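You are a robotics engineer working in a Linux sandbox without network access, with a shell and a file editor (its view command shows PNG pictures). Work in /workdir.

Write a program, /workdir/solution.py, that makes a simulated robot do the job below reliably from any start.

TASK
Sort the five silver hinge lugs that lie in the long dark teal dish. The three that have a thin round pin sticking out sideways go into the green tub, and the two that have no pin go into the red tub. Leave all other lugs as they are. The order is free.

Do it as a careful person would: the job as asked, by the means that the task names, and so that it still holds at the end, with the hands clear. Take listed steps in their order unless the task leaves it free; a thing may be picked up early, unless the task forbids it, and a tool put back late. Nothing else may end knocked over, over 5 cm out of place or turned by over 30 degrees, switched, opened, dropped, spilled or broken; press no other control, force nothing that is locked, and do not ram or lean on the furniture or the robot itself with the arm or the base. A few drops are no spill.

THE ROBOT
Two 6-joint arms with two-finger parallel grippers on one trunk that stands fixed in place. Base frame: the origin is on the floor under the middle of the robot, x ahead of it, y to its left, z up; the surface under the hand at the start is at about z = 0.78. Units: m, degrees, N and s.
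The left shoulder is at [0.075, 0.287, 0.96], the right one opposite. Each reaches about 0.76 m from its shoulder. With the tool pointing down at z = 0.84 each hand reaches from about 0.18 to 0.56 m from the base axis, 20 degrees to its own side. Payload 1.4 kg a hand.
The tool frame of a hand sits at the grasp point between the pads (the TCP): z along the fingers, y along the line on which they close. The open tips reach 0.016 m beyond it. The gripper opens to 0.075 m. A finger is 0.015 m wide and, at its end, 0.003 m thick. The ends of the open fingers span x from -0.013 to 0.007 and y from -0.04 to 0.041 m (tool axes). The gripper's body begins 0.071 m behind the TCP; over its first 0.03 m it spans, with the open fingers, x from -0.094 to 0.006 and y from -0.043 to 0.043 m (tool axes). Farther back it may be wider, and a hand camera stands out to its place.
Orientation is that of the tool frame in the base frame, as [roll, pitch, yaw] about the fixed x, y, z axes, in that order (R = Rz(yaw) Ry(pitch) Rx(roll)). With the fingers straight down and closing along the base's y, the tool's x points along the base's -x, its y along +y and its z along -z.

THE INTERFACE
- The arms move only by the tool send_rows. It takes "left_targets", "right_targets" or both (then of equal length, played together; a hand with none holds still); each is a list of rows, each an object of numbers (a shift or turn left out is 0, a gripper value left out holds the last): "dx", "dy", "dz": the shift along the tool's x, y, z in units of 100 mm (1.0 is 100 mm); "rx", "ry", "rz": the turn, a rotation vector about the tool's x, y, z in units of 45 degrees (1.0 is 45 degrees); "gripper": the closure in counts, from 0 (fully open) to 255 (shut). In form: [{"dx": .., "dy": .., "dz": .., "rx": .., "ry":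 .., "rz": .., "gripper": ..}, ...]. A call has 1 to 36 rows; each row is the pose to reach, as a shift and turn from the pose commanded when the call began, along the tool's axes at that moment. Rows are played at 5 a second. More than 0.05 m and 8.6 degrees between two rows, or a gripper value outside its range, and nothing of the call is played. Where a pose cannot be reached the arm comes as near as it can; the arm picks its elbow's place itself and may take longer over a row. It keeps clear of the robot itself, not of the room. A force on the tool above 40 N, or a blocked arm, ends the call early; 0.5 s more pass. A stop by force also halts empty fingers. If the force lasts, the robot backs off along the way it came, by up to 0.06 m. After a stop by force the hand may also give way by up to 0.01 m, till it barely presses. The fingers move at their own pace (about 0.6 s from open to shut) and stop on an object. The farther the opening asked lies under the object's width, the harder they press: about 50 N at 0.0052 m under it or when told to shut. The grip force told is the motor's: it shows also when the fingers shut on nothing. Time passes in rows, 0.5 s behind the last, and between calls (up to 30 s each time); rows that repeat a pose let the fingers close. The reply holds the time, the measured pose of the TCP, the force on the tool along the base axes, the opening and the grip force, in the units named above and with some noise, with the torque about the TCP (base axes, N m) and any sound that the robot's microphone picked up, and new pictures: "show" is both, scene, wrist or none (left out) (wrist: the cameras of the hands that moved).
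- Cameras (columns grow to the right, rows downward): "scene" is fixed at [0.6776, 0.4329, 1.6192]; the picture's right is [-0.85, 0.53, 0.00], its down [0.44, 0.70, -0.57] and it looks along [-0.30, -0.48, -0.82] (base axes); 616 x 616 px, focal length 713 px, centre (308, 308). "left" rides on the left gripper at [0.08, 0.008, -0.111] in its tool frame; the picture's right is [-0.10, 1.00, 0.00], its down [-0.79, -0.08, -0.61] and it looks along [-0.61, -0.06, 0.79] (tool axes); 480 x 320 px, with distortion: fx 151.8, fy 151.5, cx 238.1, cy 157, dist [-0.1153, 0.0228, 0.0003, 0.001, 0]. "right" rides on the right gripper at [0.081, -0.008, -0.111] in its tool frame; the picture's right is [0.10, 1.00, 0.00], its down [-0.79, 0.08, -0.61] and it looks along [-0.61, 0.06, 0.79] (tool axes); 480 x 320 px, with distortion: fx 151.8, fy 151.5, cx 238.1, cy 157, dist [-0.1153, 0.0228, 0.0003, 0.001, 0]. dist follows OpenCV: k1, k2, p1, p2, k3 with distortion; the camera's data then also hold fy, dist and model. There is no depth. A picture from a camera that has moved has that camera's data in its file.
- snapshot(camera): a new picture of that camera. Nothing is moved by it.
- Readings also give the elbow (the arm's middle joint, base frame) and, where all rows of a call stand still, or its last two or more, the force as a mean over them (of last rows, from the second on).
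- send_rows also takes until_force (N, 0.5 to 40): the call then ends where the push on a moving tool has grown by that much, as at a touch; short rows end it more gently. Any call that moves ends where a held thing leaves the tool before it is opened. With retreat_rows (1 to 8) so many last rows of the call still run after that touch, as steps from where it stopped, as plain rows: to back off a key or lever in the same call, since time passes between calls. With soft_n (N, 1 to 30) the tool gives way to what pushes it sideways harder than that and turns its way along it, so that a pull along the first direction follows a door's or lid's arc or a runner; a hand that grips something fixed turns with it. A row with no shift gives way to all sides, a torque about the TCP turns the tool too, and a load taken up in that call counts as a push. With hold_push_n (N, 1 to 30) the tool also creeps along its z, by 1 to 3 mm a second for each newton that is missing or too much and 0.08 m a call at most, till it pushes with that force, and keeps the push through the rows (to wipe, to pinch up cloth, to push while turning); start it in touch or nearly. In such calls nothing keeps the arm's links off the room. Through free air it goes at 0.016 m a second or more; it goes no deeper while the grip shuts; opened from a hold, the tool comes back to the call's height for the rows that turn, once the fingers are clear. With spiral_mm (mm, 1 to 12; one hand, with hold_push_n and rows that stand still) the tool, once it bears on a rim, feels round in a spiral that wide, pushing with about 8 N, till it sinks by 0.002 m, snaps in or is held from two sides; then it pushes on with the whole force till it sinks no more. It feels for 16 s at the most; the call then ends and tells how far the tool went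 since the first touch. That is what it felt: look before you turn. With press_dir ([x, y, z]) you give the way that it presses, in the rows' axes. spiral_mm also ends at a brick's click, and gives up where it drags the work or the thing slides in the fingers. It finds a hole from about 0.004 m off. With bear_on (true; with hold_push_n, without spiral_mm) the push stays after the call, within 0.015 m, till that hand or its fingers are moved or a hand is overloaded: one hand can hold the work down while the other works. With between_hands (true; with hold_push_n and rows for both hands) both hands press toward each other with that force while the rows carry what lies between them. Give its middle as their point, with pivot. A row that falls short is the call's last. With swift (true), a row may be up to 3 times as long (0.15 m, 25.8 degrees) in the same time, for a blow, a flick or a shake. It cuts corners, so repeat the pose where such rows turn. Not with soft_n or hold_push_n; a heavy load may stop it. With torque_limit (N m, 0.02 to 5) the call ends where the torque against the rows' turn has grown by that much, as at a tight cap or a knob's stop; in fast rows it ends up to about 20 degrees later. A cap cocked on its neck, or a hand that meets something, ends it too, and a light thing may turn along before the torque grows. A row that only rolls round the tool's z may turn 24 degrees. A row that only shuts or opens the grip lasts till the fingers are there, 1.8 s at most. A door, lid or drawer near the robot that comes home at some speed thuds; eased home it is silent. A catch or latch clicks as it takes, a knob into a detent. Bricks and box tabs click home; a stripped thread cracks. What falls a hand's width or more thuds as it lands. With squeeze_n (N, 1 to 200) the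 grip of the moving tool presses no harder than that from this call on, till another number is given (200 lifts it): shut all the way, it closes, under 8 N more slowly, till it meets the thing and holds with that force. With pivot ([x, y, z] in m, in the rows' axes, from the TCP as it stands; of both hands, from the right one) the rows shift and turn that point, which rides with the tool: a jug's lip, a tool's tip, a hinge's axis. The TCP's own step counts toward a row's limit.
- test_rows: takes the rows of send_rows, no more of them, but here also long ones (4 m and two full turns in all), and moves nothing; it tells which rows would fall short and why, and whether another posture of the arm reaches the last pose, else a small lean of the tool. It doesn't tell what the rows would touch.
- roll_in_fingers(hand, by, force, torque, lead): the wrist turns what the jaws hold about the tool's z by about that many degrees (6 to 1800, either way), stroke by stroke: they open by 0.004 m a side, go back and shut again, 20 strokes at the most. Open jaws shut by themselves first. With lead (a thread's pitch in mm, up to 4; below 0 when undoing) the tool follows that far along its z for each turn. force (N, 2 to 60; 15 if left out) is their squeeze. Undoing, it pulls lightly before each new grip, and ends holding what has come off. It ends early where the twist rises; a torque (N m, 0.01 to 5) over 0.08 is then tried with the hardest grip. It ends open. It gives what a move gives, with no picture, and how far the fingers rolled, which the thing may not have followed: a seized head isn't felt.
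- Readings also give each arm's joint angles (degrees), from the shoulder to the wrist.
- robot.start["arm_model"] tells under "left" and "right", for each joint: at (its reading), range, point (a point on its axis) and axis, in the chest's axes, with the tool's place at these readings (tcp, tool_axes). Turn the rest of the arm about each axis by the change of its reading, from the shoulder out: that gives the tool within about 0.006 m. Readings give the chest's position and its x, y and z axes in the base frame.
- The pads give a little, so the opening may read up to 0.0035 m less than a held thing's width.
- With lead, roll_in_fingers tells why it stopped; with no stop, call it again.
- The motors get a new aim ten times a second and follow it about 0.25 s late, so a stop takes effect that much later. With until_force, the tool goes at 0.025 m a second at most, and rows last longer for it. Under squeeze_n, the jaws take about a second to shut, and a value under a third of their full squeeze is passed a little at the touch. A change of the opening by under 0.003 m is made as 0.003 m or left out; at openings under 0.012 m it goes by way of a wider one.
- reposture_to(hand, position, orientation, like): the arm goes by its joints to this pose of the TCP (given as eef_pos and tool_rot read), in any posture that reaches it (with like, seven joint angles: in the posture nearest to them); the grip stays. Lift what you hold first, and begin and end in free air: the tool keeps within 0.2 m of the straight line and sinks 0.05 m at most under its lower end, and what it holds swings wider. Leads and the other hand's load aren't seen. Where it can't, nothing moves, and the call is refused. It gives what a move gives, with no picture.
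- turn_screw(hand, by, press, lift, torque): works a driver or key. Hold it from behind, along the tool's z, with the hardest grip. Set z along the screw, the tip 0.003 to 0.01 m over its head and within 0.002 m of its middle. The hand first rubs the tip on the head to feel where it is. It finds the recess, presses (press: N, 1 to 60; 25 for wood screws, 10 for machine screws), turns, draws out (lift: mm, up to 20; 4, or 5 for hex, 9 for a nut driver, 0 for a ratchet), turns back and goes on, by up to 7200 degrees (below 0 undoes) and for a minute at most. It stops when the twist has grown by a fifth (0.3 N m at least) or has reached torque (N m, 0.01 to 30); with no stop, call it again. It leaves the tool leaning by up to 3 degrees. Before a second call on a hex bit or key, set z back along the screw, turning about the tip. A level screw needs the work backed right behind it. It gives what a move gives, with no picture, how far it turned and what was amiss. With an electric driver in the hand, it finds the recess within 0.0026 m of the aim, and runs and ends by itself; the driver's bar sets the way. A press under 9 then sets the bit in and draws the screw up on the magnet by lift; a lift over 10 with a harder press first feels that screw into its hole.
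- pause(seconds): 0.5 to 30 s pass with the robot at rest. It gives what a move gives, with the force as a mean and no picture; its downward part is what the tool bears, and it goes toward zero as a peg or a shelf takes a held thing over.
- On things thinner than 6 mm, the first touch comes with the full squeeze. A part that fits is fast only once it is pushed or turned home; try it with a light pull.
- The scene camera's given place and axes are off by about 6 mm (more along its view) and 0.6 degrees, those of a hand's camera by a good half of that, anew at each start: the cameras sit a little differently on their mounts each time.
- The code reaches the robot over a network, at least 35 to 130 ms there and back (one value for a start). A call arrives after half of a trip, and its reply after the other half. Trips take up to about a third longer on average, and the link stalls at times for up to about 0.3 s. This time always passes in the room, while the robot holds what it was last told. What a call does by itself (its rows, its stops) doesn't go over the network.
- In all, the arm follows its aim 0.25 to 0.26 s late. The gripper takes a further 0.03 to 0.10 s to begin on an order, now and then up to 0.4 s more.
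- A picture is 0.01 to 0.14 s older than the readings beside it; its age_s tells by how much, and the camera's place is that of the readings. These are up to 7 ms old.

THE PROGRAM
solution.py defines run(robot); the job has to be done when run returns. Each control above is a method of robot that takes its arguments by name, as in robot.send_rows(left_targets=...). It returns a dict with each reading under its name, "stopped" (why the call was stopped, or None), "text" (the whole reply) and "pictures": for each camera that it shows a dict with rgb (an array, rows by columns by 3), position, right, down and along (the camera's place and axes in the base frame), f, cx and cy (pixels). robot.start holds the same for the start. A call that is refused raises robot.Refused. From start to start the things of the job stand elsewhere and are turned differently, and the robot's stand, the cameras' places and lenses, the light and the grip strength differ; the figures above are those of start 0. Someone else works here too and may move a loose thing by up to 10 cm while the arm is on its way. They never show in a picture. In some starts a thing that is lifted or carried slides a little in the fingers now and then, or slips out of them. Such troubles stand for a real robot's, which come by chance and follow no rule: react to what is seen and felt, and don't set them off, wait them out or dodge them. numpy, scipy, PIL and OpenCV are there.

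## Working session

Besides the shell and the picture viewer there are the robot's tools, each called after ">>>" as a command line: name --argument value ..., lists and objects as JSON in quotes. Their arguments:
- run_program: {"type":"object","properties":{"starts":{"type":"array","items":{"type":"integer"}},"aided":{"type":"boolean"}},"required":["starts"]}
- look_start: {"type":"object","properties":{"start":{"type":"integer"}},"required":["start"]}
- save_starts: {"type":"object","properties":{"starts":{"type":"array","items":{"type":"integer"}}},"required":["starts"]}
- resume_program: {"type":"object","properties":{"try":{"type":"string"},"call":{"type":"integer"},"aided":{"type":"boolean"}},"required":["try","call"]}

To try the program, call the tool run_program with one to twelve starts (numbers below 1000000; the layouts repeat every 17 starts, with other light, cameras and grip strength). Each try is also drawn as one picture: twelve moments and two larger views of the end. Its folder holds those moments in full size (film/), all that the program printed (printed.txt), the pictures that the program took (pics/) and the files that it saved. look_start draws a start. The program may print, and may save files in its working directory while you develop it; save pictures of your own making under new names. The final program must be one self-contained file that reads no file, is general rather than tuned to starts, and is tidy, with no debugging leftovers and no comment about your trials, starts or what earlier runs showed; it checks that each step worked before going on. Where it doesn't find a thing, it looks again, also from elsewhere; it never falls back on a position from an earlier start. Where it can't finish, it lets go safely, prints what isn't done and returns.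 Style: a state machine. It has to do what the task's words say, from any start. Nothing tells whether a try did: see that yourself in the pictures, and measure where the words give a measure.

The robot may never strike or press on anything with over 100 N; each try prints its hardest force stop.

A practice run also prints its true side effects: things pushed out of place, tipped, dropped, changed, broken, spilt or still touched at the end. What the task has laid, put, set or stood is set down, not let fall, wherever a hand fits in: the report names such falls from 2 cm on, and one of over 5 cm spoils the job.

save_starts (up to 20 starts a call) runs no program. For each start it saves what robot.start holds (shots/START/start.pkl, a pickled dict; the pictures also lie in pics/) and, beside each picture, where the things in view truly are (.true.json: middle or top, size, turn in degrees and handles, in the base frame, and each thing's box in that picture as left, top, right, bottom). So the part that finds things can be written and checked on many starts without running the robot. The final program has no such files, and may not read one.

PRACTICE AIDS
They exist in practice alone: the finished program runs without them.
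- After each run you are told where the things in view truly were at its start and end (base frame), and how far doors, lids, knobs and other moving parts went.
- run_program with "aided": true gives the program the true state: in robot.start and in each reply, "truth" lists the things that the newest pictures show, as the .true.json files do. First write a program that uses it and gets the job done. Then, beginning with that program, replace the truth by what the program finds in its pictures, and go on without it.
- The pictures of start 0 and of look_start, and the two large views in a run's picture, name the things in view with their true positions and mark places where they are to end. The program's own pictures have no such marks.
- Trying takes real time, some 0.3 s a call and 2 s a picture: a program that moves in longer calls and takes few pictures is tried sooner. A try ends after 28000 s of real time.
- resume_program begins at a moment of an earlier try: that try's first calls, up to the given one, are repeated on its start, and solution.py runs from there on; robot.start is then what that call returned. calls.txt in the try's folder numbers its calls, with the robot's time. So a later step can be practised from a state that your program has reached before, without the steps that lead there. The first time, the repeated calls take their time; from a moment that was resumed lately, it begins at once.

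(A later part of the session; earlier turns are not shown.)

```bash
cd /workdir && wc -l parts/*.py dev/harness.py && cat parts/a_geometry.py parts/b_vessel.py
```

```text
  188 parts/a_geometry.py
  152 parts/b_vessel.py
  219 parts/c_lug.py
  258 parts/d_hand.py
  160 parts/e_plan.py
  339 parts/f_machine.py
  116 dev/harness.py
 1432 total
"""Sort the hinge lugs in the teal dish: with a pin to the green tub, without to the red one.

The arms' readings are too coarse for parts this small, so every fine move is aimed by the hand's
own camera. The outline of the fingers tells where that camera sits on the hand, and the rim of a
vessel tells where it is in the room. The lugs are found by fitting a drawing of one to the pictures.

Lengths are in metres and poses are 4 x 4 matrices, in the base frame unless said otherwise.
"""
import enum
import functools
import itertools
from dataclasses import dataclass

import cv2
import numpy as np
from scipy import ndimage
from scipy.spatial import ConvexHull, cKDTree
from scipy.spatial.transform import Rotation, Slerp

MM = 0.001
TABLE_Z = 0.78
UP = np.array([0.0, 0.0, 1.0])
FINGERS_DOWN = np.diag([-1.0, 1.0, -1.0])


# ---------------------------------------------------------------------------------------- geometry

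def turn(axes, degrees):
    return Rotation.from_euler(axes, degrees, degrees=True).as_matrix()


def turn_by(vector):
    return cv2.Rodrigues(np.asarray(vector, float))[0]


def turn_vector(rotation):
    return Rotation.from_matrix(rotation).as_rotvec()


def frame(position=(0, 0, 0), rotation=np.eye(3)):
    pose = np.eye(4)
    pose[:3, :3], pose[:3, 3] = rotation, position
    return pose


def from_frame(pose, points):
    return np.asarray(points) @ pose[:3, :3].T + pose[:3, 3]


def into_frame(pose, points):
    return (np.asarray(points) - pose[:3, 3]) @ pose[:3, :3]


def shifted(pose, shift):
    return frame(pose[:3, 3] + shift, pose[:3, :3])


def at_height(pose, z):
    return shifted(pose, UP * (z - pose[2, 3]))


def nudged(pose, step, pivot=None):
    """The pose turned by the vector step[3:], about itself or a pivot, and then shifted by step[:3]."""
    rotation, pivot = turn_by(step[3:]), pose[:3, 3] if pivot is None else pivot
    return frame(pivot - rotation @ pivot + step[:3], rotation) @ pose


def step_between(start, end):
    return np.append(end[:3, 3] - start[:3, 3], turn_vector(end[:3, :3] @ start[:3, :3].T))


def heading(vector):
    return np.degrees(np.arctan2(vector[1], vector[0]))


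def unit(vectors):
    return vectors / np.maximum(np.linalg.norm(vectors, axis=-1, keepdims=True), 1e-12)


def grid(*axes):
    return np.stack(np.meshgrid(*axes, indexing="ij"), -1).reshape(-1, len(axes))


def wrapped(degrees):
    return (degrees + 180) % 360 - 180


def best_first(marked, keep_marks=False):
    """The things of (mark, thing) pairs, by falling mark."""
    pairs = sorted(marked, key=lambda pair: -pair[0])
    return pairs if keep_marks else [thing for _, thing in pairs]


def fit_to_profiles(shifts, offsets, strength, start, doubt):
    """Values, each within about its doubt of zero, that shift the points of a curve onto an edge.

    Each point has a profile of the edge's strength at the offsets. Small random groups of points
    propose values, and the best proposal is polished. Also tells which points lie on their peaks.
    """
    slopes = np.array([shifts(start + e) for e in np.diag(doubt / 1000)]).T * 1000
    peaks = offsets[strength.argmax(1)]

    def solve(weights):
        weighted = slopes.T * weights[..., None, :]
        return np.linalg.solve(weighted @ slopes + np.eye(len(doubt)), (weighted @ peaks - start / doubt)[..., None])[..., 0]

    groups = np.random.default_rng(0).random((300, len(peaks))) < 9 / len(peaks)
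    proposals = np.vstack([0 * start, solve(4 * groups)])
    support = sum(np.interp(shift, offsets, profile, 0, 0) / (profile.max() + 1)
                  for shift, profile in zip(slopes @ proposals.T, strength))
    change = proposals[np.argmax(support - ((start / doubt + proposals) ** 2).sum(1))]
    for _ in range(5):
        change = solve(1 / (0.5 + (slopes @ change - peaks) ** 2) ** 1.5)
    return start + change * doubt, np.abs(slopes @ change - peaks) < 1


# ---------------------------------------------------------------------------------------- pictures

def camera_pose(picture):
    axes = np.array([picture["right"], picture["down"], picture["along"]]).T
    return frame(picture["position"], Rotation.from_matrix(axes).as_matrix())


def sample(image, pixels, method=cv2.INTER_LINEAR):
    """The image's values at a two-dimensional array of (column, row) places."""
    return cv2.remap(image, pixels.astype(np.float32), None, method)


class View:
    """A picture together with the pose of the camera that took it."""

    def __init__(self, picture, pose):
        self.rgb = np.asarray(picture["rgb"], np.float32)
        self.pose = pose
        self.focal = np.array([picture["f"], picture.get("fy", picture["f"])])
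        self.centre = np.array([picture["cx"], picture["cy"]]) - 0.5
        self.distortion = np.asarray(picture.get("dist", np.zeros(5)), float)
        self.clear = np.ones(self.rgb.shape[:2], bool)  # False where the hand is in the way

    @property
    def eye(self):
        return self.pose[:3, 3]

    def project(self, points, pose=None):
        local = into_frame(self.pose if pose is None else pose, points)
        depth = np.maximum(local[..., 2], MM)
        x, y = (np.clip(local[..., k] / depth, -5, 5) for k in (0, 1))
        k1, k2, p1, p2, k3 = self.distortion
        r2 = x * x + y * y
        radial = 1 + r2 * (k1 + r2 * (k2 + r2 * k3))
        bent = [x * radial + 2 * p1 * x * y + p2 * (r2 + 2 * x * x),
                y * radial + 2 * p2 * x * y + p1 * (r2 + 2 * y * y)]
        return np.stack(bent, -1) * self.focal + self.centre

    def across(self, points, tangents, outward):
        """Unit vectors in the picture that lead square out of a curve, and the pixels to a metre that way."""
        pixels = self.project(points)
        along, out = ((self.project(points + 0.1 * MM * way) - pixels) / (0.1 * MM) for way in (tangents, outward))
        across = unit(along)[:, ::-1] * (1, -1)
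        scale = (across * out).sum(1)
        return across * np.sign(scale)[:, None], np.abs(scale)

    def brightening(self, pixels, across, offsets):
        """The step in colour at offsets across a curve; it is negative where it gets darker."""
        probes = pixels[:, None] + offsets[:, None] * across[:, None]
        forth, along = 0.7 * across[:, None], across[:, None, ::-1] * (1, -1)
        change = np.mean([sample(self.rgb, probes + s * along + forth, cv2.INTER_CUBIC)
                          - sample(self.rgb, probes + s * along - forth, cv2.INTER_CUBIC)
                          for s in (-1.5, -0.5, 0.5, 1.5)], 0)
        return np.linalg.norm(change, axis=2) * np.sign(change.sum(2))

    def covered_by(self, points):
        """A mask of the pixels within the convex outline of the points."""
        mask = np.zeros(self.clear.shape, np.uint8)
        cv2.fillConvexPoly(mask, cv2.convexHull(np.rint(self.project(points)).astype(np.int32)), 1)
        return mask > 0

    def shows(self, points, mask=None):
        mask = self.clear if mask is None else mask
        return sample(mask.astype(np.float32), self.project(points)[None])[0] > 0.99


def level_plane(centre, reach, z, step):
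    """A square array of points round the centre, at height z."""
    offsets = np.arange(-round(reach / step), round(reach / step) + 1) * step
    return grid(centre[0] + offsets, centre[1] + offsets, [z]).reshape(len(offsets), -1, 3)


# ----------------------------------------------------------------------------------------- vessels

# How far a vessel may show from where it is expected, as a shift and a turn in radians:
DOUBT_IN_SCENE = np.array([0.03, 0.03, 0.03, 0.01, 0.01, 0.17])
DOUBT_ON_ARRIVAL = np.array([0.03, 0.03, 0.02, 0.06, 0.06, 0.17])
DOUBT_ON_THE_SPOT = np.array([0.004, 0.004, 0.004, 0.015, 0.015, 0.02])
LEAST_RIM_SHARE = 0.65


@dataclass(eq=False)
class Vessel:
    """An open container with a flat, rounded rectangular rim. Its x axis runs along its length."""
    name: str
    length: float
    width: float
    height: float
    corner: float  # the radius of its outline's corners
    lip: float  # how far within that outline the top of the rim begins,
    mouth: float  # where it ends,
    foot: float  # and where the floor begins
    channel: int | None  # the colour channel that stands out in it, if any
    pose: np.ndarray | None = None

    floor = TABLE_Z + 4 * MM

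    @property
    def middle(self):
        return self.pose[:3, 3]

    def outline(self, inset, height, count=96):
        """Evenly spaced points and outward normals of a level ring, in the vessel's own frame."""
        angles = np.radians((np.arange(4)[:, None] * 90 + np.linspace(0.01, 89.99, 16)).ravel())
        angles = np.append(angles, angles[0])
        normals = np.column_stack([np.cos(angles), np.sin(angles), 0 * angles])
        straight = np.array([self.length / 2 - self.corner, self.width / 2 - self.corner, 0])
        points = np.sign(normals) * straight + normals * (self.corner - inset) + UP * height
        way = np.append(0, np.cumsum(np.linalg.norm(np.diff(points, axis=0), axis=1)))
        marks = np.linspace(0, way[-1], count, endpoint=False)
        both = np.column_stack([np.interp(marks, way, c) for c in np.hstack([points, normals]).T])
        return both[:, :3], both[:, 3:]

    def ring(self, inset, height):
        return from_frame(self.pose, self.outline(inset, height)[0])

    def beyond_edge(self, points):
        """How far points lie outside the vessel's outline, seen from above; negative within it."""
        size = np.array([self.length, self.width])
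        q = np.abs(into_frame(self.pose, points)[..., :2]) - size / 2 + self.corner
        return np.linalg.norm(np.maximum(q, 0), axis=-1) + np.minimum(q.max(-1), 0) - self.corner

    def clearance(self, points):
        """The distance of points from the wall. The space under the rim counts as wall."""
        out, z = self.beyond_edge(points), points[..., 2]
        top = TABLE_Z + self.height
        slope = (self.foot - self.mouth) / (top - self.floor)
        within = (slope * (z - self.floor) - self.foot - out) / np.hypot(1, slope)
        return np.maximum(np.maximum(within, out), z - top)

    def has_colour(self, view):
        """An image that is 1 where the colour could be that of this vessel's rim."""
        rgb = cv2.GaussianBlur(view.rgb, (0, 0), 0.7)
        share = rgb / (rgb.sum(2, keepdims=True) + 1)
        lead = [share[..., k] - np.delete(share, k, 2).max(2) for k in (0, 1)]
        suits = np.maximum(*lead) < 0.12 if self.channel is None else lead[self.channel] > 0.05
        return (suits & view.clear).astype(np.float32)

    def search(self, view, centre, reach):
        """Poses within reach of the centre at which much of the rim shows, the likeliest first."""
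        step, directions = 2 * MM, 12
        margin = round((np.hypot(self.length, self.width) / 2) / step)
        plane = level_plane(centre, reach + margin * step, TABLE_Z + self.height, step)
        pixels = view.project(plane)
        image = cv2.GaussianBlur(sample(np.log(view.rgb + 20).mean(2), pixels), (0, 0), 0.5)
        suits = sample(self.has_colour(view), pixels) > 0.5
        lines = []
        for angle in np.arange(directions) * np.pi / directions:
            aside = np.array([np.sin(angle), np.cos(angle)]) * (self.mouth - self.lip + 2 * MM) / step
            flanks = [cv2.warpAffine(image, np.column_stack([np.eye(2), s * aside]), image.shape)
                      for s in (-1, 1)]
            line = np.clip((image - np.maximum(*flanks) - 0.02) / 0.08, 0, 1) * suits
            lines.append(cv2.GaussianBlur(cv2.dilate(line, np.ones((3, 3))), (0, 0), 0.8))
        points, normals = self.outline((self.lip + self.mouth) / 2, 0, 48)
        size = len(plane) - 2 * margin
        known_yaw = 0 if self.pose is None else heading(self.pose[:3, 0])
        found = []
        for yaw in known_yaw + np.arange(-90, 90, 3):
            rotation = turn("z", yaw)
            cells = np.rint(points @ rotation.T / step).astype(int) + margin
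            bins = np.rint(heading(rotation @ normals.T) * directions / 180).astype(int) % directions
            score = sum(lines[k][i:i + size, j:j + size] for (i, j, _), k in zip(cells, bins))
            i, j = np.unravel_index(score.argmax(), score.shape)
            found.append((score.max(), frame(plane[i + margin, j + margin] - UP * self.height, rotation)))
        sectors = [best_first(found[k:k + 10], keep_marks=True)[0] for k in range(0, len(found), 10)]
        return best_first(sectors)

    def fit(self, view, guess, doubt):
        """Refine a pose in all six degrees of freedom. Gives the share of the rim that fits, and the pose."""
        suits = self.has_colour(view)
        points, normals = self.outline((self.lip + self.mouth) / 2, self.height, 144)
        pivot = guess[:3, 3] + UP * self.height
        step, share = np.zeros(6), 0.0
        for reach in (20, 14, 10, 7, 4, 4):
            pose = nudged(guess, step, pivot)
            visible = view.shows(from_frame(pose, points))
            if visible.mean() < 0.2:
                return 0.0, guess
            ring, outward = from_frame(pose, points[visible]), normals[visible] @ pose[:3, :3].T
            pixels = view.project(ring)
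            across, scale = view.across(ring, np.cross(UP, outward), outward)
            half = across * np.hypot(scale * (self.mouth - self.lip) / 2, 0.8)[:, None]
            offsets = np.arange(-reach, reach + 0.1, 0.2)
            outer, inner = (-side * view.brightening(pixels + side * half, across, offsets) for side in (1, -1))
            # The rim is brighter than what lies outside it, and mostly than what lies inside it, too.
            outer, inner = np.sqrt(np.clip(outer, 0, 30)), np.sqrt(np.clip(inner, 0, 30) + np.clip(-inner, 0, 3))
            strength = outer * (inner + 1) * sample(suits, pixels[:, None] + offsets[:, None] * across[:, None])

            def shifts(trial):
                return ((view.project(from_frame(nudged(guess, trial, pivot), points[visible])) - pixels) * across).sum(1)

            step, agree = fit_to_profiles(shifts, offsets, strength, step, doubt)
            share = (agree & (strength.max(1) > 4)).sum() / max(visible.sum(), 0.45 * len(points))
        return share, nudged(guess, step, pivot)

    def locate(self, view, centre, reach, doubt):
        """The pose in which the vessel shows within reach of the centre, or None."""
        def guesses():
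            if self.pose is not None:
                yield self.pose
            yield from self.search(view, centre, reach)

        fits = [(LEAST_RIM_SHARE, None)]
        for guess in guesses():
            fits.append(self.fit(view, guess, doubt))
            if fits[-1][0] > 0.92:
                break
        self.share = max(f[0] for f in fits[1:])  # DEBUG
        return best_first(fits)[0]

    def grounded(self, seen, eye):
        """The pose on the table that looks the same from the eye as a pose that was seen."""
        ray = from_frame(seen, UP * self.height) - eye
        top = eye + ray * (TABLE_Z + self.height - eye[2]) / ray[2]
        return frame(top - UP * self.height, turn("z", heading(seen[:3, 0])))


def make_vessels():
    tub = dict(length=0.164, width=0.124, height=0.055, corner=0.0275, lip=0.0015, mouth=0.0075, foot=0.0205)
    dish = dict(length=0.25, width=0.085, height=0.045, corner=0.04, lip=0.002, mouth=0.0058, foot=0.018)
    return (Vessel("teal dish", channel=None, **dish), Vessel("green tub", channel=1, **tub),
            Vessel("red tub", channel=0, **tub))
```

```bash
cd /workdir && cat parts/c_lug.py parts/d_hand.py
```

```text
# -------------------------------------------------------------------------------------------- lugs

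def arc(radius, first=0, last=330, count=12):
    angles = np.radians(np.linspace(first, last, count))
    return radius * np.column_stack([np.cos(angles), np.sin(angles)])


def prism(outline, low, high, placing=np.eye(4)):
    """The faces, as (corners, outward normal), of a convex prism that is given in millimetres."""
    foot, top = (from_frame(placing, np.column_stack([outline, np.full(len(outline), z)])) * MM
                 for z in (low, high))
    sides = [np.array([foot[k], foot[k - 1], top[k - 1], top[k]]) for k in range(len(outline))]
    middle = (foot + top).mean(0) / 2
    faces = []
    for corners in [foot, top] + sides:
        normal = unit(np.cross(corners[1] - corners[0], corners[2] - corners[1]))
        faces.append((corners, normal * np.sign(normal @ (corners[0] - middle))))
    return faces


class LugShape:
    """A block on the origin with a stud on top, a flat tongue along x and perhaps a pin along -y."""
    block_middle = np.array([0, 0, 5.5]) * MM

    def __init__(self, pinned):
        self.pinned = pinned
        block = prism([(-5, -5.5), (5, -5.5), (5, 5.5), (-5, 5.5)], 0, 11)
        tongue = prism([(5, -5.5), *(arc(5.5, -90, 90, 7) + (17.5, 0)), (5, 5.5)], 0, 3.2)
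        parts = [(block, np.zeros(3)), (tongue, (1, 0, 0)), (prism(arc(1.9), 11, 16), UP)]
        if pinned:
            parts.append((prism(arc(2), 5.5, 16, frame((0, 0, 7), turn("x", 90))), (0, -1, 0)))
        self.points = self.surface([faces for faces, _ in parts])
        holes = prism(arc(2.1) + (17.5, 0), 0, 3.2)[:2]
        rows = [(corners, normal, side, 1) for faces, side in parts for corners, normal in faces]
        rows += [(corners, normal, (1, 0, 0), 0) for corners, normal in holes]
        self.normals, self.sides, self.metal = (np.array([row[k] for row in rows]) for k in (1, 2, 3))
        self.corners = np.vstack([row[0] for row in rows])
        self.first_corner = np.cumsum([0] + [len(row[0]) for row in rows])
        self.middle = self.points.mean(0)
        self.attitudes = self.resting_attitudes()

    @staticmethod
    def surface(parts):
        axes = np.arange(-5, 24), np.arange(-15.5, 6), np.arange(17)
        points = grid(*axes) * MM
        solid = np.any([np.all([(points - corners[0]) @ normal < 0.01 * MM
                                for corners, normal in faces], 0) for faces in parts], 0)
        solid = solid.reshape([len(axis) for axis in axes])
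        return points[(solid & ~ndimage.binary_erosion(solid)).ravel()]

    def resting_attitudes(self):
        """The rotations in which the lug can lie on a level floor."""
        planes = ConvexHull(self.corners - np.array([3.4, -self.pinned, 4.8]) * MM).equations
        downs = []
        for plane in sorted(planes, key=lambda p: -p[3]):
            foot = -plane[3] * plane[:3]
            stable = (planes[:, :3] @ foot + planes[:, 3]).max() < 0.05 * MM
            if stable and all(plane[:3] @ down < np.cos(np.radians(12)) for down in downs):
                downs.append(plane[:3])
        return [Rotation.align_vectors([-UP], [down])[0].as_matrix() for down in downs]

    def lying(self, spot, rotation):
        """The pose in which the lug has its middle over the spot and its lowest point as high."""
        position = spot - rotation @ self.middle
        position[2] = spot[2] - (self.corners @ rotation[2]).min()
        return frame(position, rotation)

    def draw(self, pose, eye, origin, size):
        """The lug's shine from the eye, cast onto a level map with cells of a millimetre.

        The metal mirrors the room, so a face is bright where it throws the view up to the ceiling.
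        """
        sight = unit(into_frame(pose, eye) - self.middle)
        facing = self.normals @ sight
        rise = (2 * facing[:, None] * self.normals - sight) @ pose[2, :3]
        shine = 255 * np.clip((rise - 0.1) / 0.4, 0, 1) * self.metal
        rays = from_frame(pose, self.corners) - eye
        cast = eye + rays * ((origin[2] - eye[2]) / rays[:, 2:])
        cells = np.rint(((cast - origin)[:, 1::-1] / MM + 0.5) * 4 - 0.5).astype(np.int32)
        canvas = np.zeros((4 * size, 4 * size), np.uint8)
        for k in np.argsort(self.sides @ sight, kind="stable"):
            if facing[k] > 0:
                cv2.fillConvexPoly(canvas, cells[self.first_corner[k]:self.first_corner[k + 1]], shine[k])
        return cv2.resize(canvas, (size, size), interpolation=cv2.INTER_AREA).astype(np.float32) / 255


SHAPES = (LugShape(pinned=False), LugShape(pinned=True))


@dataclass(eq=False)
class Lug:
    shape: LugShape
    pose: np.ndarray
    vessel: Vessel | None  # None on the bare table
    gain: float = 0.0  # how much shine it accounts for, in square millimetres
    match: float = 0.0  # the correlation of its drawing with the pictures
    pin_evidence: float = 0.0  # how much more shine it accounts for with a pin than without
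    failures: int = 0

    @property
    def middle(self):
        return from_frame(self.pose, self.shape.middle)

    @property
    def points(self):
        return from_frame(self.pose, self.shape.points)


class ShineMap:
    """What gleams on a vessel's floor or on the table, as seen from above, for each of some views."""
    window = 65
    slack = 12

    def __init__(self, views, masks, vessel, centre, reach):
        self.vessel = vessel
        z = vessel.floor if vessel else TABLE_Z
        self.plane = level_plane(centre, reach + self.window * MM, z, MM)
        self.eyes = [view.eye for view in views]
        self.blurs = [0.7 * np.linalg.norm(view.eye - centre) / view.focal[0] / MM for view in views]
        layers = [self.rectify(view, mask) for view, mask in zip(views, masks)]
        self.shine, self.seen = (np.array(layer, np.float32) for layer in zip(*layers))

    def rectify(self, view, mask):
        pixels = view.project(self.plane)
        white = np.clip(sample(view.rgb.min(2), pixels, cv2.INTER_CUBIC), 0, 255)
        seen = sample(mask.astype(np.float32), pixels) > 0.99
        white[~seen] = np.median(white[seen]) if seen.any() else 0
        ground = cv2.medianBlur(white.astype(np.uint8), 35).astype(np.float32)
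        return np.clip((white - ground - 10) / np.maximum(0.7 * (220 - ground), 40), 0, 1) * seen, seen

    def cells_round(self, point):
        i, j = np.rint((point - self.plane[0, 0])[:2] / MM).astype(int) - self.window // 2
        return np.s_[:, i:i + self.window, j:j + self.window]

    def drawings(self, shape, pose, cells):
        origin = self.plane[cells[1:]][0, 0]
        return np.minimum([1.3 * cv2.GaussianBlur(shape.draw(pose, eye, origin, self.window), (0, 0), blur)
                           for eye, blur in zip(self.eyes, self.blurs)], 1)

    def guesses(self, spot):
        """The best place near the spot for each shape, attitude and heading, likeliest first."""
        cells = self.cells_round(spot)
        border = [(0, 0)] + [(self.slack, self.slack)] * 2
        shine, seen = (np.pad(layer[cells], border, "edge") for layer in (self.shine, self.seen))
        found = []
        for shape in SHAPES:
            for attitude, yaw in itertools.product(shape.attitudes, range(0, 360, 15)):
                rotation = turn("z", yaw) @ attitude
                drawings = self.drawings(shape, shape.lying(spot, rotation), cells)
                gain = sum(2 * cv2.matchTemplate(s, d, cv2.TM_CCORR) - cv2.matchTemplate(v, d * d, cv2.TM_CCORR)
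                           for s, v, d in zip(shine, seen, drawings))
                shift = np.array(np.unravel_index(gain.argmax(), gain.shape)) - self.slack
                found.append((gain.max(), shape, shape.lying(spot + np.append(shift, 0) * MM, rotation)))
        return [guess[1:] for guess in sorted(found, key=lambda guess: -guess[0])]

    def refine(self, shape, pose):
        """The lug that fits best near a pose. Leaning and lying above the floor count against it."""
        middle = from_frame(pose, shape.middle)
        spot = np.append(middle[:2], from_frame(pose, shape.corners)[:, 2].min())
        cells = self.cells_round(spot)
        shine, seen = self.shine[cells], self.seen[cells]
        stride = np.array([0.5 * MM, 0.5 * MM, 0.5 * MM, 0.06, 0.06, 0.05])
        cost = np.array([0, 0, 0.8, 0.8, 0.8, 0])

        def posed(step):
            step = step * stride
            return shape.lying(spot + step[:3], turn_by(step[3:]) @ pose[:3, :3])

        def misfit(step):
            return np.append((self.drawings(shape, posed(step), cells) - shine) * seen, step * cost)

        step = np.zeros(6)
        rest = misfit(step)
        for _ in range(8):
            slopes = np.array([misfit(step + e) - misfit(step - e) for e in np.eye(6)]) / 2
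            change = np.clip(np.linalg.solve(slopes @ slopes.T + 0.2 * np.eye(6), slopes @ rest), -4, 4)
            trial = misfit(step - change)
            if trial @ trial > rest @ rest - 0.1:
                break
            step, rest = step - change, trial
        drawings = self.drawings(shape, posed(step), cells) * seen
        near = shine * ndimage.maximum_filter(drawings > 0.2, (1, 7, 7))
        match = (drawings * near).sum() / np.sqrt((drawings ** 2).sum() * (near ** 2).sum() + 1)
        return Lug(shape, posed(step), self.vessel, ((shine ** 2).sum() - rest @ rest) / len(shine), match)

    def lugs(self, region):
        """Account for the gleams in a region of the map one by one, the strongest first."""
        region, found = region.copy(), []
        for _ in range(12):
            strength = cv2.GaussianBlur(self.shine.sum(0) / np.maximum(self.seen.sum(0), 1), (0, 0), 7) * region
            if strength.max() < 0.1:
                break
            spot = self.plane[np.unravel_index(strength.argmax(), strength.shape)]
            fits = [self.refine(*guess) for guess in self.guesses(spot)[:8]]
            lug = max(fits, key=lambda fit: fit.gain)
            region &= np.linalg.norm(self.plane - spot, axis=2) > 6 * MM
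            if lug.gain > 30 and lug.match > 0.75:
                other = self.refine(SHAPES[not lug.shape.pinned], lug.pose)
                lug.pin_evidence = (lug.gain - other.gain) * (1 if lug.shape.pinned else -1)
                found.append(lug)
                cells = self.cells_round(lug.middle)
                free = ~ndimage.maximum_filter(self.drawings(lug.shape, lug.pose, cells) > 0.2, (1, 3, 3))
                self.shine[cells] *= free
                self.seen[cells] *= free
        return found


def vessel_map(vessel, views):
    mouth = vessel.ring(vessel.mouth + MM, vessel.height)
    masks = [view.clear & view.covered_by(mouth) for view in views]
    return ShineMap(views, masks, vessel, vessel.middle, vessel.length / 2)


def table_map(vessels, views, centre, reach):
    hulls = [np.vstack([vessel.ring(-MM, vessel.height), vessel.ring(vessel.foot - 5 * MM, 0)]) for vessel in vessels]
    masks = [view.clear & ~np.any([view.covered_by(hull) for hull in hulls], 0) for view in views]
    return ShineMap(views, masks, None, centre, reach)


# ------------------------------------------------------------------------------------------- hands

class Setback(Exception):
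    """A step did not work out; the message tells what was seen or felt."""


WIDE_OPEN = 0.075
# Sections of a finger in the tool frame: z, the x of its sloping back, and its thickness in front.
FINGER = np.array([(16, -6, 3), (-10, -35, 7), (-50, -79, 24), (-71, -94, 25)]) * MM
FINGER_FRONT = 7 * MM
FINGER_CORNER = np.array([FINGER_FRONT, 0, FINGER[0, 0]])


def finger_section(z, opening, side):
    back, thickness = (np.interp(-z, -FINGER[:, 0], FINGER[:, k]) for k in (1, 2))
    xs = np.linspace(FINGER_FRONT, back, 4)
    ys = opening / 2 + np.append(np.zeros(4), np.linspace(thickness, max(thickness / 2, 3 * MM), 4))
    return np.column_stack([np.tile(xs, 2), side * ys, np.full(8, z)])


@functools.cache
def hand_points(opening):
    """Points on the fingers from their tips up, the gripper's body and its camera, in the tool frame."""
    fingers = [finger_section(z, opening, side)
               for z in np.linspace(FINGER[0, 0], FINGER[-1, 0], 25) for side in (-1, 1)]
    body = grid(np.linspace(-0.094, 0.006, 6), np.linspace(-0.045, 0.045, 5), [-0.071])
    camera = grid(*[np.linspace(-0.02, 0.02, 3)] * 3) + (0.08, 0, -0.111)
    return np.vstack(fingers + [body, camera])


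def finger_outlines(opening):
    """The fingers' edges as the hand's camera sees them: points, tangents and outward directions."""
    edges = []
    for side in (-1, 1):
        for points, outward in FINGER_EDGES:
            points = (np.array(points) * MM + (0, opening / 2, 0)) * (1, side, 1)
            outward = np.tile(np.multiply(outward, (1, side, 1)), (len(points), 1))
            edges.append((points, unit(np.gradient(points, axis=0)), outward))
    return [np.vstack(column) for column in zip(*edges)]


FINGER_EDGES = [
    (np.linspace((7, 3.3, 11), (7, 6.7, -8), 5), (0, 1, 0)),
    (np.linspace((7, 9.1, -16), (7, 21.7, -46), 6), (0, 1, 0)),
    (np.linspace((-8, 0, 11), (-33.3, 0, -25), 8), (0, -1, 0)),
    (np.linspace((7, 0.8, 14.2), (7, 1.2, 14.2), 3), (0, 0, 1)),
]


class Chain:
    """The kinematics of an arm."""
    elbow = 2
    waist_shoulder_wrist = [0, 1, 3]

    def __init__(self, model, chest):
        self.moving = np.linalg.norm(model["axis"], axis=1) > 0.5
        self.home = np.radians(model["at"])[self.moving]
        self.limits = np.radians(np.array(model["range"])[self.moving] + (2, -2)).T
        self.pivots = from_frame(chest, model["point"])[self.moving]
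        self.axes = unit(np.array(model["axis"])[self.moving]) @ chest[:3, :3].T
        axes = Rotation.from_matrix(np.transpose(model["tool_axes"])).as_matrix()
        self.tool = chest @ frame(model["tcp"], axes)

    def forward(self, joints):
        """The tool's pose, and the step that it makes for each radian of each joint."""
        pose, axes, pivots = np.eye(4), [], []
        for axis, pivot, angle in zip(self.axes, self.pivots, joints - self.home):
            axes.append(pose[:3, :3] @ axis)
            pivots.append(from_frame(pose, pivot))
            rotation = turn_by(axis * angle)
            pose = pose @ frame(pivot - rotation @ pivot, rotation)
        pose = pose @ self.tool
        return pose, np.hstack([np.cross(axes, pose[:3, 3] - pivots), axes])

    def inverse(self, goal, least_bend):
        """Joint angles that reach the goal with the elbow bent by that many degrees, or None."""
        joints, last = self.limits.mean(0), np.inf
        weights = np.repeat([1, 0.2], 3)
        for _ in range(40):
            pose, steps = self.forward(joints)
            miss, slopes = step_between(pose, goal) * weights, steps * weights
            size = np.linalg.norm(miss)
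            if size < 0.3 * MM:
                return joints
            if abs(last - size) < 0.01 * size:
                break
            change = np.linalg.solve(slopes @ slopes.T + (0.05 * size + 1e-5) * np.eye(6), slopes @ miss)
            joints, last = np.clip(joints + change * min(1, 0.5 / np.abs(change).max()), *self.limits), size
            joints[self.elbow] = max(joints[self.elbow], np.radians(least_bend))
        return None


class Hand:
    """An arm with its gripper and camera. Its poses are true ones, as far as pictures have told."""
    # A nearly straight arm takes its own friction for a great force, so the elbow is kept bent.
    planned_bend, least_bend = 38, 18

    def __init__(self, robot, side):
        self.robot, self.side, self.reply = robot, side, robot.start
        chest = frame(robot.start["chest position"], np.transpose(robot.start["chest axes"]))
        self.chain = Chain(robot.start["arm_model"][side], chest)
        self.shoulder = self.chain.pivots[0]
        self.commanded = self.reading
        self.error = np.zeros(6)  # the step from the read pose of the tool to the true one
        self.mount = np.linalg.inv(self.reading) @ camera_pose(robot.start["pictures"][side])
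        self.calibrated = False
        self.first_view = self.view_of(robot.start)

    @property
    def reading(self):
        return frame(self.reply[f"{self.side}_eef_pos"], turn("xyz", self.reply[f"{self.side}_tool_rot"]))

    @property
    def pose(self):
        return nudged(self.reading, self.error)

    @property
    def joints(self):
        return np.radians(self.reply[f"{self.side}_joint angles"])[self.chain.moving]

    @property
    def opening(self):
        return self.reply[f"{self.side}_width"]

    @property
    def holds(self):
        return 1.2 * MM < self.opening < 32 * MM and self.reply[f"{self.side}_finger_force"] > 5

    def bearing(self, point):
        return heading(point - self.shoulder)

    def above(self, pose, z):
        """The pose with the fingertips straight above. It tilts as it rises, which spares the arm's reach."""
        rise, axis = z - pose[2, 3], turn("z", self.bearing(pose[:3, 3]))[:, 1]
        return nudged(pose, rise * np.append(UP, -axis), from_frame(pose, FINGER_CORNER))

    def reaches(self, *poses):
        return all(self.chain.inverse(nudged(pose, -self.error), self.planned_bend) is not None for pose in poses)

    def joints_at(self, reading):
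        joints = self.chain.inverse(reading, self.least_bend)
        if joints is None:
            raise Setback(f"the {self.side} hand cannot reach {reading[:3, 3].round(3)}")
        return joints

    def play(self, poses, opening=None):
        """Command a series of poses, as the motors count them."""
        for first in range(0, len(poses), 36):
            batch, rows = poses[first:first + 36], []
            for pose in batch:
                change = np.linalg.inv(self.commanded) @ pose
                values = np.append(change[:3, 3] / 0.1, np.degrees(turn_vector(change[:3, :3])) / 45)
                rows.append(dict(zip(("dx", "dy", "dz", "rx", "ry", "rz"), values.tolist())))
            if opening is not None:
                rows[0]["gripper"] = float(np.clip(255 * (1 - opening / WIDE_OPEN), 0, 255))
            self.reply = self.robot.send_rows(**{f"{self.side}_targets": rows})
            self.commanded, stopped = batch[-1], self.reply["stopped"]
            if stopped or "out of reach" in self.reply["text"]:
                self.reply = self.robot.pause(seconds=1)
                self.commanded = self.reading
            if stopped:
                raise Setback(stopped)

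    def grip(self, opening):
        self.play([self.commanded], opening)

    def travel(self, goal, opening=None):
        """Go to the goal in a straight line, turning the way that the joints would, and settle."""
        start, end = self.commanded, nudged(goal, -self.error)
        first, last = self.joints, self.joints_at(end)
        shares = np.linspace(0, 1, 21)
        turns = Rotation.from_matrix([start[:3, :3]] + [
            self.chain.forward(first + s * (last - first))[0][:3, :3] for s in shares[1:]])
        if np.degrees((turns[0].inv() * turns).magnitude().max()) < 80:
            shares, turns = shares[[0, -1]], turns[[0, -1]]
        rate = np.degrees((turns[:-1].inv() * turns[1:]).magnitude() / np.diff(shares)).max()
        way = end[:3, 3] - start[:3, 3]
        count = int(max(np.linalg.norm(way) / (25 * MM), rate / 7.5)) + 1
        path = Slerp(shares, turns)
        self.play([frame(start[:3, 3] + s * way, path(s).as_matrix())
                   for s in [*np.linspace(0, 1, count + 1)[1:], 1]], opening)

    def glide(self, step, stride):
        """Add a step to the commanded pose, which keeps up the lead that friction needs."""
        self.joints_at(nudged(self.commanded, step))
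        count = int(max(np.linalg.norm(step[:3]) / stride, np.linalg.norm(step[3:]) / 0.1)) + 1
        self.play([nudged(self.commanded, step * k / count) for k in range(1, count + 1)])

    def glide_to(self, goal):
        self.glide(step_between(self.pose, goal), 12 * MM)

    def edge(self, way):
        """Shift the fingertips a little. With one joint to each direction, none that sticks throws them aside."""
        steps = self.chain.forward(self.joints)[1][self.chain.waist_shoulder_wrist]
        at_tips = steps[:, :3] + np.cross(steps[:, 3:], self.reading[:3, :3] @ FINGER_CORNER)
        self.glide(np.linalg.solve(at_tips.T, way) @ steps, 5 * MM)

    def miss(self, goal):
        """The way that is left from the fingertips to their place in the goal pose."""
        return from_frame(goal, FINGER_CORNER) - from_frame(self.pose, FINGER_CORNER)

    def ease_down(self, goal, tolerance):
        """Work the fingertips down to a near goal, keeping them straight over it."""
        for height, tries in ((13 * MM, 6), (5 * MM, 2), (0, 3)):
            stage = shifted(goal, UP * height)
            for _ in range(tries):
                way = np.minimum(self.miss(stage), (np.inf, np.inf, 0))
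                if np.linalg.norm(way[:2]) < tolerance and way[2] > -0.8 * MM - height / 3:
                    break
                self.edge(np.clip(way, -8 * MM, 8 * MM))

    def rise(self, z):
        """Go straight up till the tool is at least about that high."""
        for _ in range(2):
            if self.pose[2, 3] < z - 5 * MM:
                self.glide_to(self.above(self.pose, z))

    def view_of(self, reply):
        view = View(reply["pictures"][self.side], self.mount)
        hidden = view.covered_by(grid([-0.094, 0.01], np.linspace(-0.065, 0.065, 5), [-0.062, -0.13]))
        for side, k in itertools.product((-1, 1), range(len(FINGER) - 1)):
            hidden |= view.covered_by(np.vstack([finger_section(z, self.opening, side) for z in FINGER[k:k + 2, 0]]))
        view.clear = ~ndimage.binary_dilation(hidden, iterations=2)
        view.pose = self.pose @ self.mount
        return view

    def look(self):
        return self.view_of(self.robot.snapshot(camera=self.side))

    def correct(self, view, true, seen):
        """Set the poses of the view and the hand right, from the pose in which a known thing is seen."""
        view.pose = true @ np.linalg.inv(seen) @ view.pose
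        self.error = step_between(self.reading, view.pose @ np.linalg.inv(self.mount))

    def calibrate(self):
        """Find how the camera sits on the hand from the outline of the open fingers."""
        view = self.look()
        view.pose = self.mount
        image = cv2.GaussianBlur(view.rgb, (0, 0), 0.7).max(2)
        points, tangents, outward = finger_outlines(self.opening)
        across, _ = view.across(points, tangents, outward)
        trials = grid(*[np.arange(-10, 11) * MM] * 3)
        pixels = view.project(points - trials[:, None])
        contrast = np.log((sample(image, pixels + across) + 12) / (sample(image, pixels - across) + 12))
        step = np.append(trials[np.clip(contrast, 0, 0.3).sum(1).argmax()], np.zeros(3))
        offsets = np.arange(-3, 3.01, 0.125)
        for _ in range(2):
            pixels = view.project(points, nudged(self.mount, step))
            strength = np.maximum(view.brightening(pixels, across, offsets), 0)

            def shifts(trial):
                return ((view.project(points, nudged(self.mount, trial)) - pixels) * across).sum(1)

            step, agree = fit_to_profiles(shifts, offsets, strength, step, np.repeat([8 * MM, 0.008], 3))
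        if agree.mean() > 0.7:
            self.mount, self.calibrated = nudged(self.mount, step), True
```

```bash
cd /workdir && cat parts/e_plan.py
```

```text
# ---------------------------------------------------------------------------------------- planning

TRAVEL_Z = TABLE_Z + 0.105  # the tool's height when it moves over the vessels
LAST_LOOK = 22 * MM  # how far above its goal the hand takes its last picture
PATCH = 0.11  # the size of the patches in which the table is searched
RELEASE_GAP = 4 * MM


@dataclass
class Plan:
    hand: Hand
    pose: np.ndarray  # of the tool, down at the lug
    opening: float
    held: np.ndarray  # the pose of the lug in the tool frame
    tilt: float  # of the tool, with the lug lying as it did


def tool_turn(yaw, tilt, lean=0.0):
    """The fingers point down, tilted away from the camera and leaning along their closing line."""
    return turn("yxz", (-tilt, lean, yaw)) @ FINGERS_DOWN


class Obstacles:
    def __init__(self, vessels, lugs):
        self.vessels = vessels
        self.tree = cKDTree(np.vstack([lug.points for lug in lugs])) if lugs else None

    def from_walls(self, points):
        return np.min([vessel.clearance(points).min(-1) for vessel in self.vessels], 0)

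    def from_lugs(self, points, enough):
        if self.tree is None:
            return enough
        return min(self.tree.query(points, distance_upper_bound=enough)[0].min(), enough)


def pinch(points):
    """Where closing fingers meet points given in the tool frame, and a mark for that hold."""
    x, y, z = points.T
    back = np.interp(-z, -FINGER[:, 0], FINGER[:, 1])
    depth = np.minimum.reduce([FINGER[0, 0] - z, FINGER_FRONT - x, 0.67 * (x - back)])
    between = depth > 0
    if between.sum() < 20:
        return 0.0, 0.0, -np.inf
    low, high = y[between].min(), y[between].max()
    sides = between & (y < low + 0.7 * MM), between & (y > high - 0.7 * MM)
    bite = min(depth[side].max() for side in sides)
    flat = sum(min(side.sum() / 25, 1) for side in sides)
    skew = cKDTree(points[sides[0], ::2]).query(points[sides[1], ::2])[0].min() / max(high - low, MM)
    return low, high, min(bite / MM, 4) + 2 * flat - 4 * skew


def pinches(lug, hand):
    """Ways to pinch the lug as (mark, yaw, tilt, the fingertips' place, width), the best first."""
    points, block = lug.points, from_frame(lug.pose, lug.shape.block_middle)
    floor = lug.vessel.floor if lug.vessel else TABLE_Z
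    squarest = heading(lug.pose[:3, np.abs(lug.pose[2, :2]).argmin()])
    found = []
    for yaw, tilt, lift in itertools.product(squarest + np.arange(0, 360, 15), (3, 10, 17, 24, 31), (1.5, 4.5)):
        if abs(wrapped(yaw - hand.bearing(block))) > 115:
            continue
        rotation, ahead = tool_turn(yaw, tilt), turn("z", yaw)[:, 0]
        base = np.append(block[:2], max(floor, block[2] - 8 * MM) + lift * MM)
        corners = [base + ahead * (shift + tilt / 8 - 6) * MM for shift in np.arange(-10, 11, 2)]
        holds = np.array([pinch((points - corner) @ rotation + FINGER_CORNER) for corner in corners])
        for k in range(1, len(corners) - 1):
            near = holds[k - 1:k + 2]
            low, high = near[:, 0].min(), near[:, 1].max()
            mark = near[:, 2].min() - abs(k - 5) / 4 - abs(tilt - 20) / 20 - (wrapped(yaw) / 60) ** 2 - (high - low) / (8 * MM)
            if np.isfinite(mark):
                found.append((mark, yaw, tilt, corners[k] + rotation[:, 1] * (low + high) / 2, high - low))
    return sorted(found, key=lambda way: -way[0])


def grasp_plans(lug, hand, obstacles, shunned):
    """Grasps that the hand reaches, the best first. Those like a shunned pose come late."""
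    rated = []
    for mark, yaw, tilt, corner, width in pinches(lug, hand)[:400]:
        level = tool_turn(yaw, tilt)
        held = np.linalg.inv(frame(corner - level @ FINGER_CORNER, level)) @ lug.pose
        mark -= 4 * sum(np.linalg.norm(pose[:2, 3] - corner[:2]) < 20 * MM
                        and abs(pose[:3, 1] @ level[:, 1]) > 0.94 for pose in shunned)
        for gaps in np.array([(5.5, 5.5), (3.5, 6), (6, 3.5), (2.5, 2.5)]) * MM:
            opening = width + gaps.sum()
            outline = hand_points(round(opening, 3))
            for lean in (0, -7, 7, -14, 14):
                rotation = tool_turn(yaw, tilt, lean)
                place = corner + level[:, 1] * (gaps[1] - gaps[0]) / 2 + UP * abs(rotation[2, 1]) * width / 2
                pose = frame(place - rotation @ FINGER_CORNER, rotation)
                points = from_frame(pose, outline)
                room = min(obstacles.from_walls(points), obstacles.from_lugs(points[:128], 5 * MM) - MM)
                rating = mark + (room + 2 * min(room, 0) + 0.6 * gaps.min()) / MM - (lean / 8) ** 2
                if room > -4 * MM:
                    rated.append((rating, Plan(hand, pose, opening, held, tilt)))
    for rating, plan in sorted(rated, key=lambda pair: -pair[0])[:500]:
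        if hand.reaches(hand.above(plan.pose, TRAVEL_Z), plan.pose):
            plan.rating = rating
            yield plan


def placing_plan(grasp, lug, vessel, obstacles, shunned):
    """How to set the held lug down in the vessel; None if that is out of reach."""
    hand, shape, wish = grasp.hand, lug.shape, vessel.middle
    lug_points, lug_middle = from_frame(grasp.held, shape.corners[::3]), from_frame(grasp.held, shape.middle)
    outline = hand_points(round(grasp.opening, 3))
    spots = from_frame(vessel.pose, grid(np.arange(-90, 91, 10) * MM, np.arange(-20, 21, 10) * MM, [0]))
    spots = spots[vessel.beyond_edge(spots) < -vessel.foot - 15 * MM]
    bearing = hand.bearing(wish)
    kept = wrapped(heading(-grasp.pose[:3, 0]) - bearing)
    rated = []
    for twist, tip in itertools.product([kept, *range(-110, 111, 22)], (0, 8, 16, 24, 32)):
        rotation = turn_by(turn("z", bearing)[:, 1] * np.radians(-tip)) @ tool_turn(bearing + twist, grasp.tilt)
        lowest = (np.vstack([lug_points, outline[:128]]) @ rotation[2]).min()
        if (outline[128:] @ rotation[2]).min() < lowest:
            continue
        for spot in spots:
            pose = at_height(frame(spot - rotation @ lug_middle, rotation), vessel.floor - lowest)
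            held, fingers = from_frame(pose, lug_points), from_frame(pose, outline)
            walls = min(obstacles.from_walls(fingers), obstacles.from_walls(held) + 3 * MM, 12 * MM)
            apart = obstacles.from_lugs(np.vstack([held, fingers[:128]]), 14 * MM)
            if walls > 2 * MM and apart > 2 * MM:
                rating = (walls + apart - np.linalg.norm((spot - wish)[:2]) / 20) / MM - tip / 4 - abs(twist - kept) / 50
                rating -= 8 * sum(np.linalg.norm(step_between(pose, other) * np.repeat([1, 0.05], 3)) < 15 * MM for other in shunned)
                rated.append((rating, pose))
    for pose in best_first(rated):
        if hand.reaches(hand.above(pose, TRAVEL_Z), pose):
            return Plan(hand, pose, grasp.opening, grasp.held, grasp.tilt)
    return None


def spots_round(point, radius):
    return point + grid(*[np.linspace(-radius, radius, 3)] * 2, [0])


def viewing_poses(hand, spots, vessel, obstacles):
    """Poses, well apart and the best first, from which the camera sees the spots and the vessel's rim."""
    view, target = hand.first_view, spots.mean(0)
    well_within = ndimage.binary_erosion(view.clear, iterations=5)
    well_within[:22] = False
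    bearing, rim = hand.bearing(target), vessel.ring(vessel.lip, vessel.height)[::3]
    offsets = grid(np.arange(-0.22, 0.01, 0.02), np.arange(-0.08, 0.09, 0.04), (0.19, 0.22))
    rated = []
    for eye in target + offsets @ turn("z", bearing).T:
        rays = eye - spots
        unhidden = obstacles.from_walls(spots[:, None] + rays[:, None] * np.linspace(0.02, 0.3, 30)[:, None]) > 0
        detail = unhidden * unit(rays)[:, 2] ** 2 / np.linalg.norm(rays, axis=1)
        for yaw, tilt in itertools.product((0, bearing / 2, bearing), (0, 10, 20, 30, 40)):
            rotation = tool_turn(yaw, tilt)
            pose = frame(eye - rotation @ hand.mount[:3, 3], rotation)
            if from_frame(pose, FINGER_CORNER)[2] > TRAVEL_Z - FINGER_CORNER[2]:
                view.pose = pose @ hand.mount
                mark = (detail * view.shows(spots, well_within)).mean() * view.shows(rim, well_within).mean()
                rated.append((mark, (eye, pose)))
    eyes = []
    for eye, pose in best_first(rated):
        if all(np.linalg.norm((eye - other)[:2]) > 0.06 for other in eyes) and hand.reaches(pose):
            eyes.append(eye)
            yield pose
```

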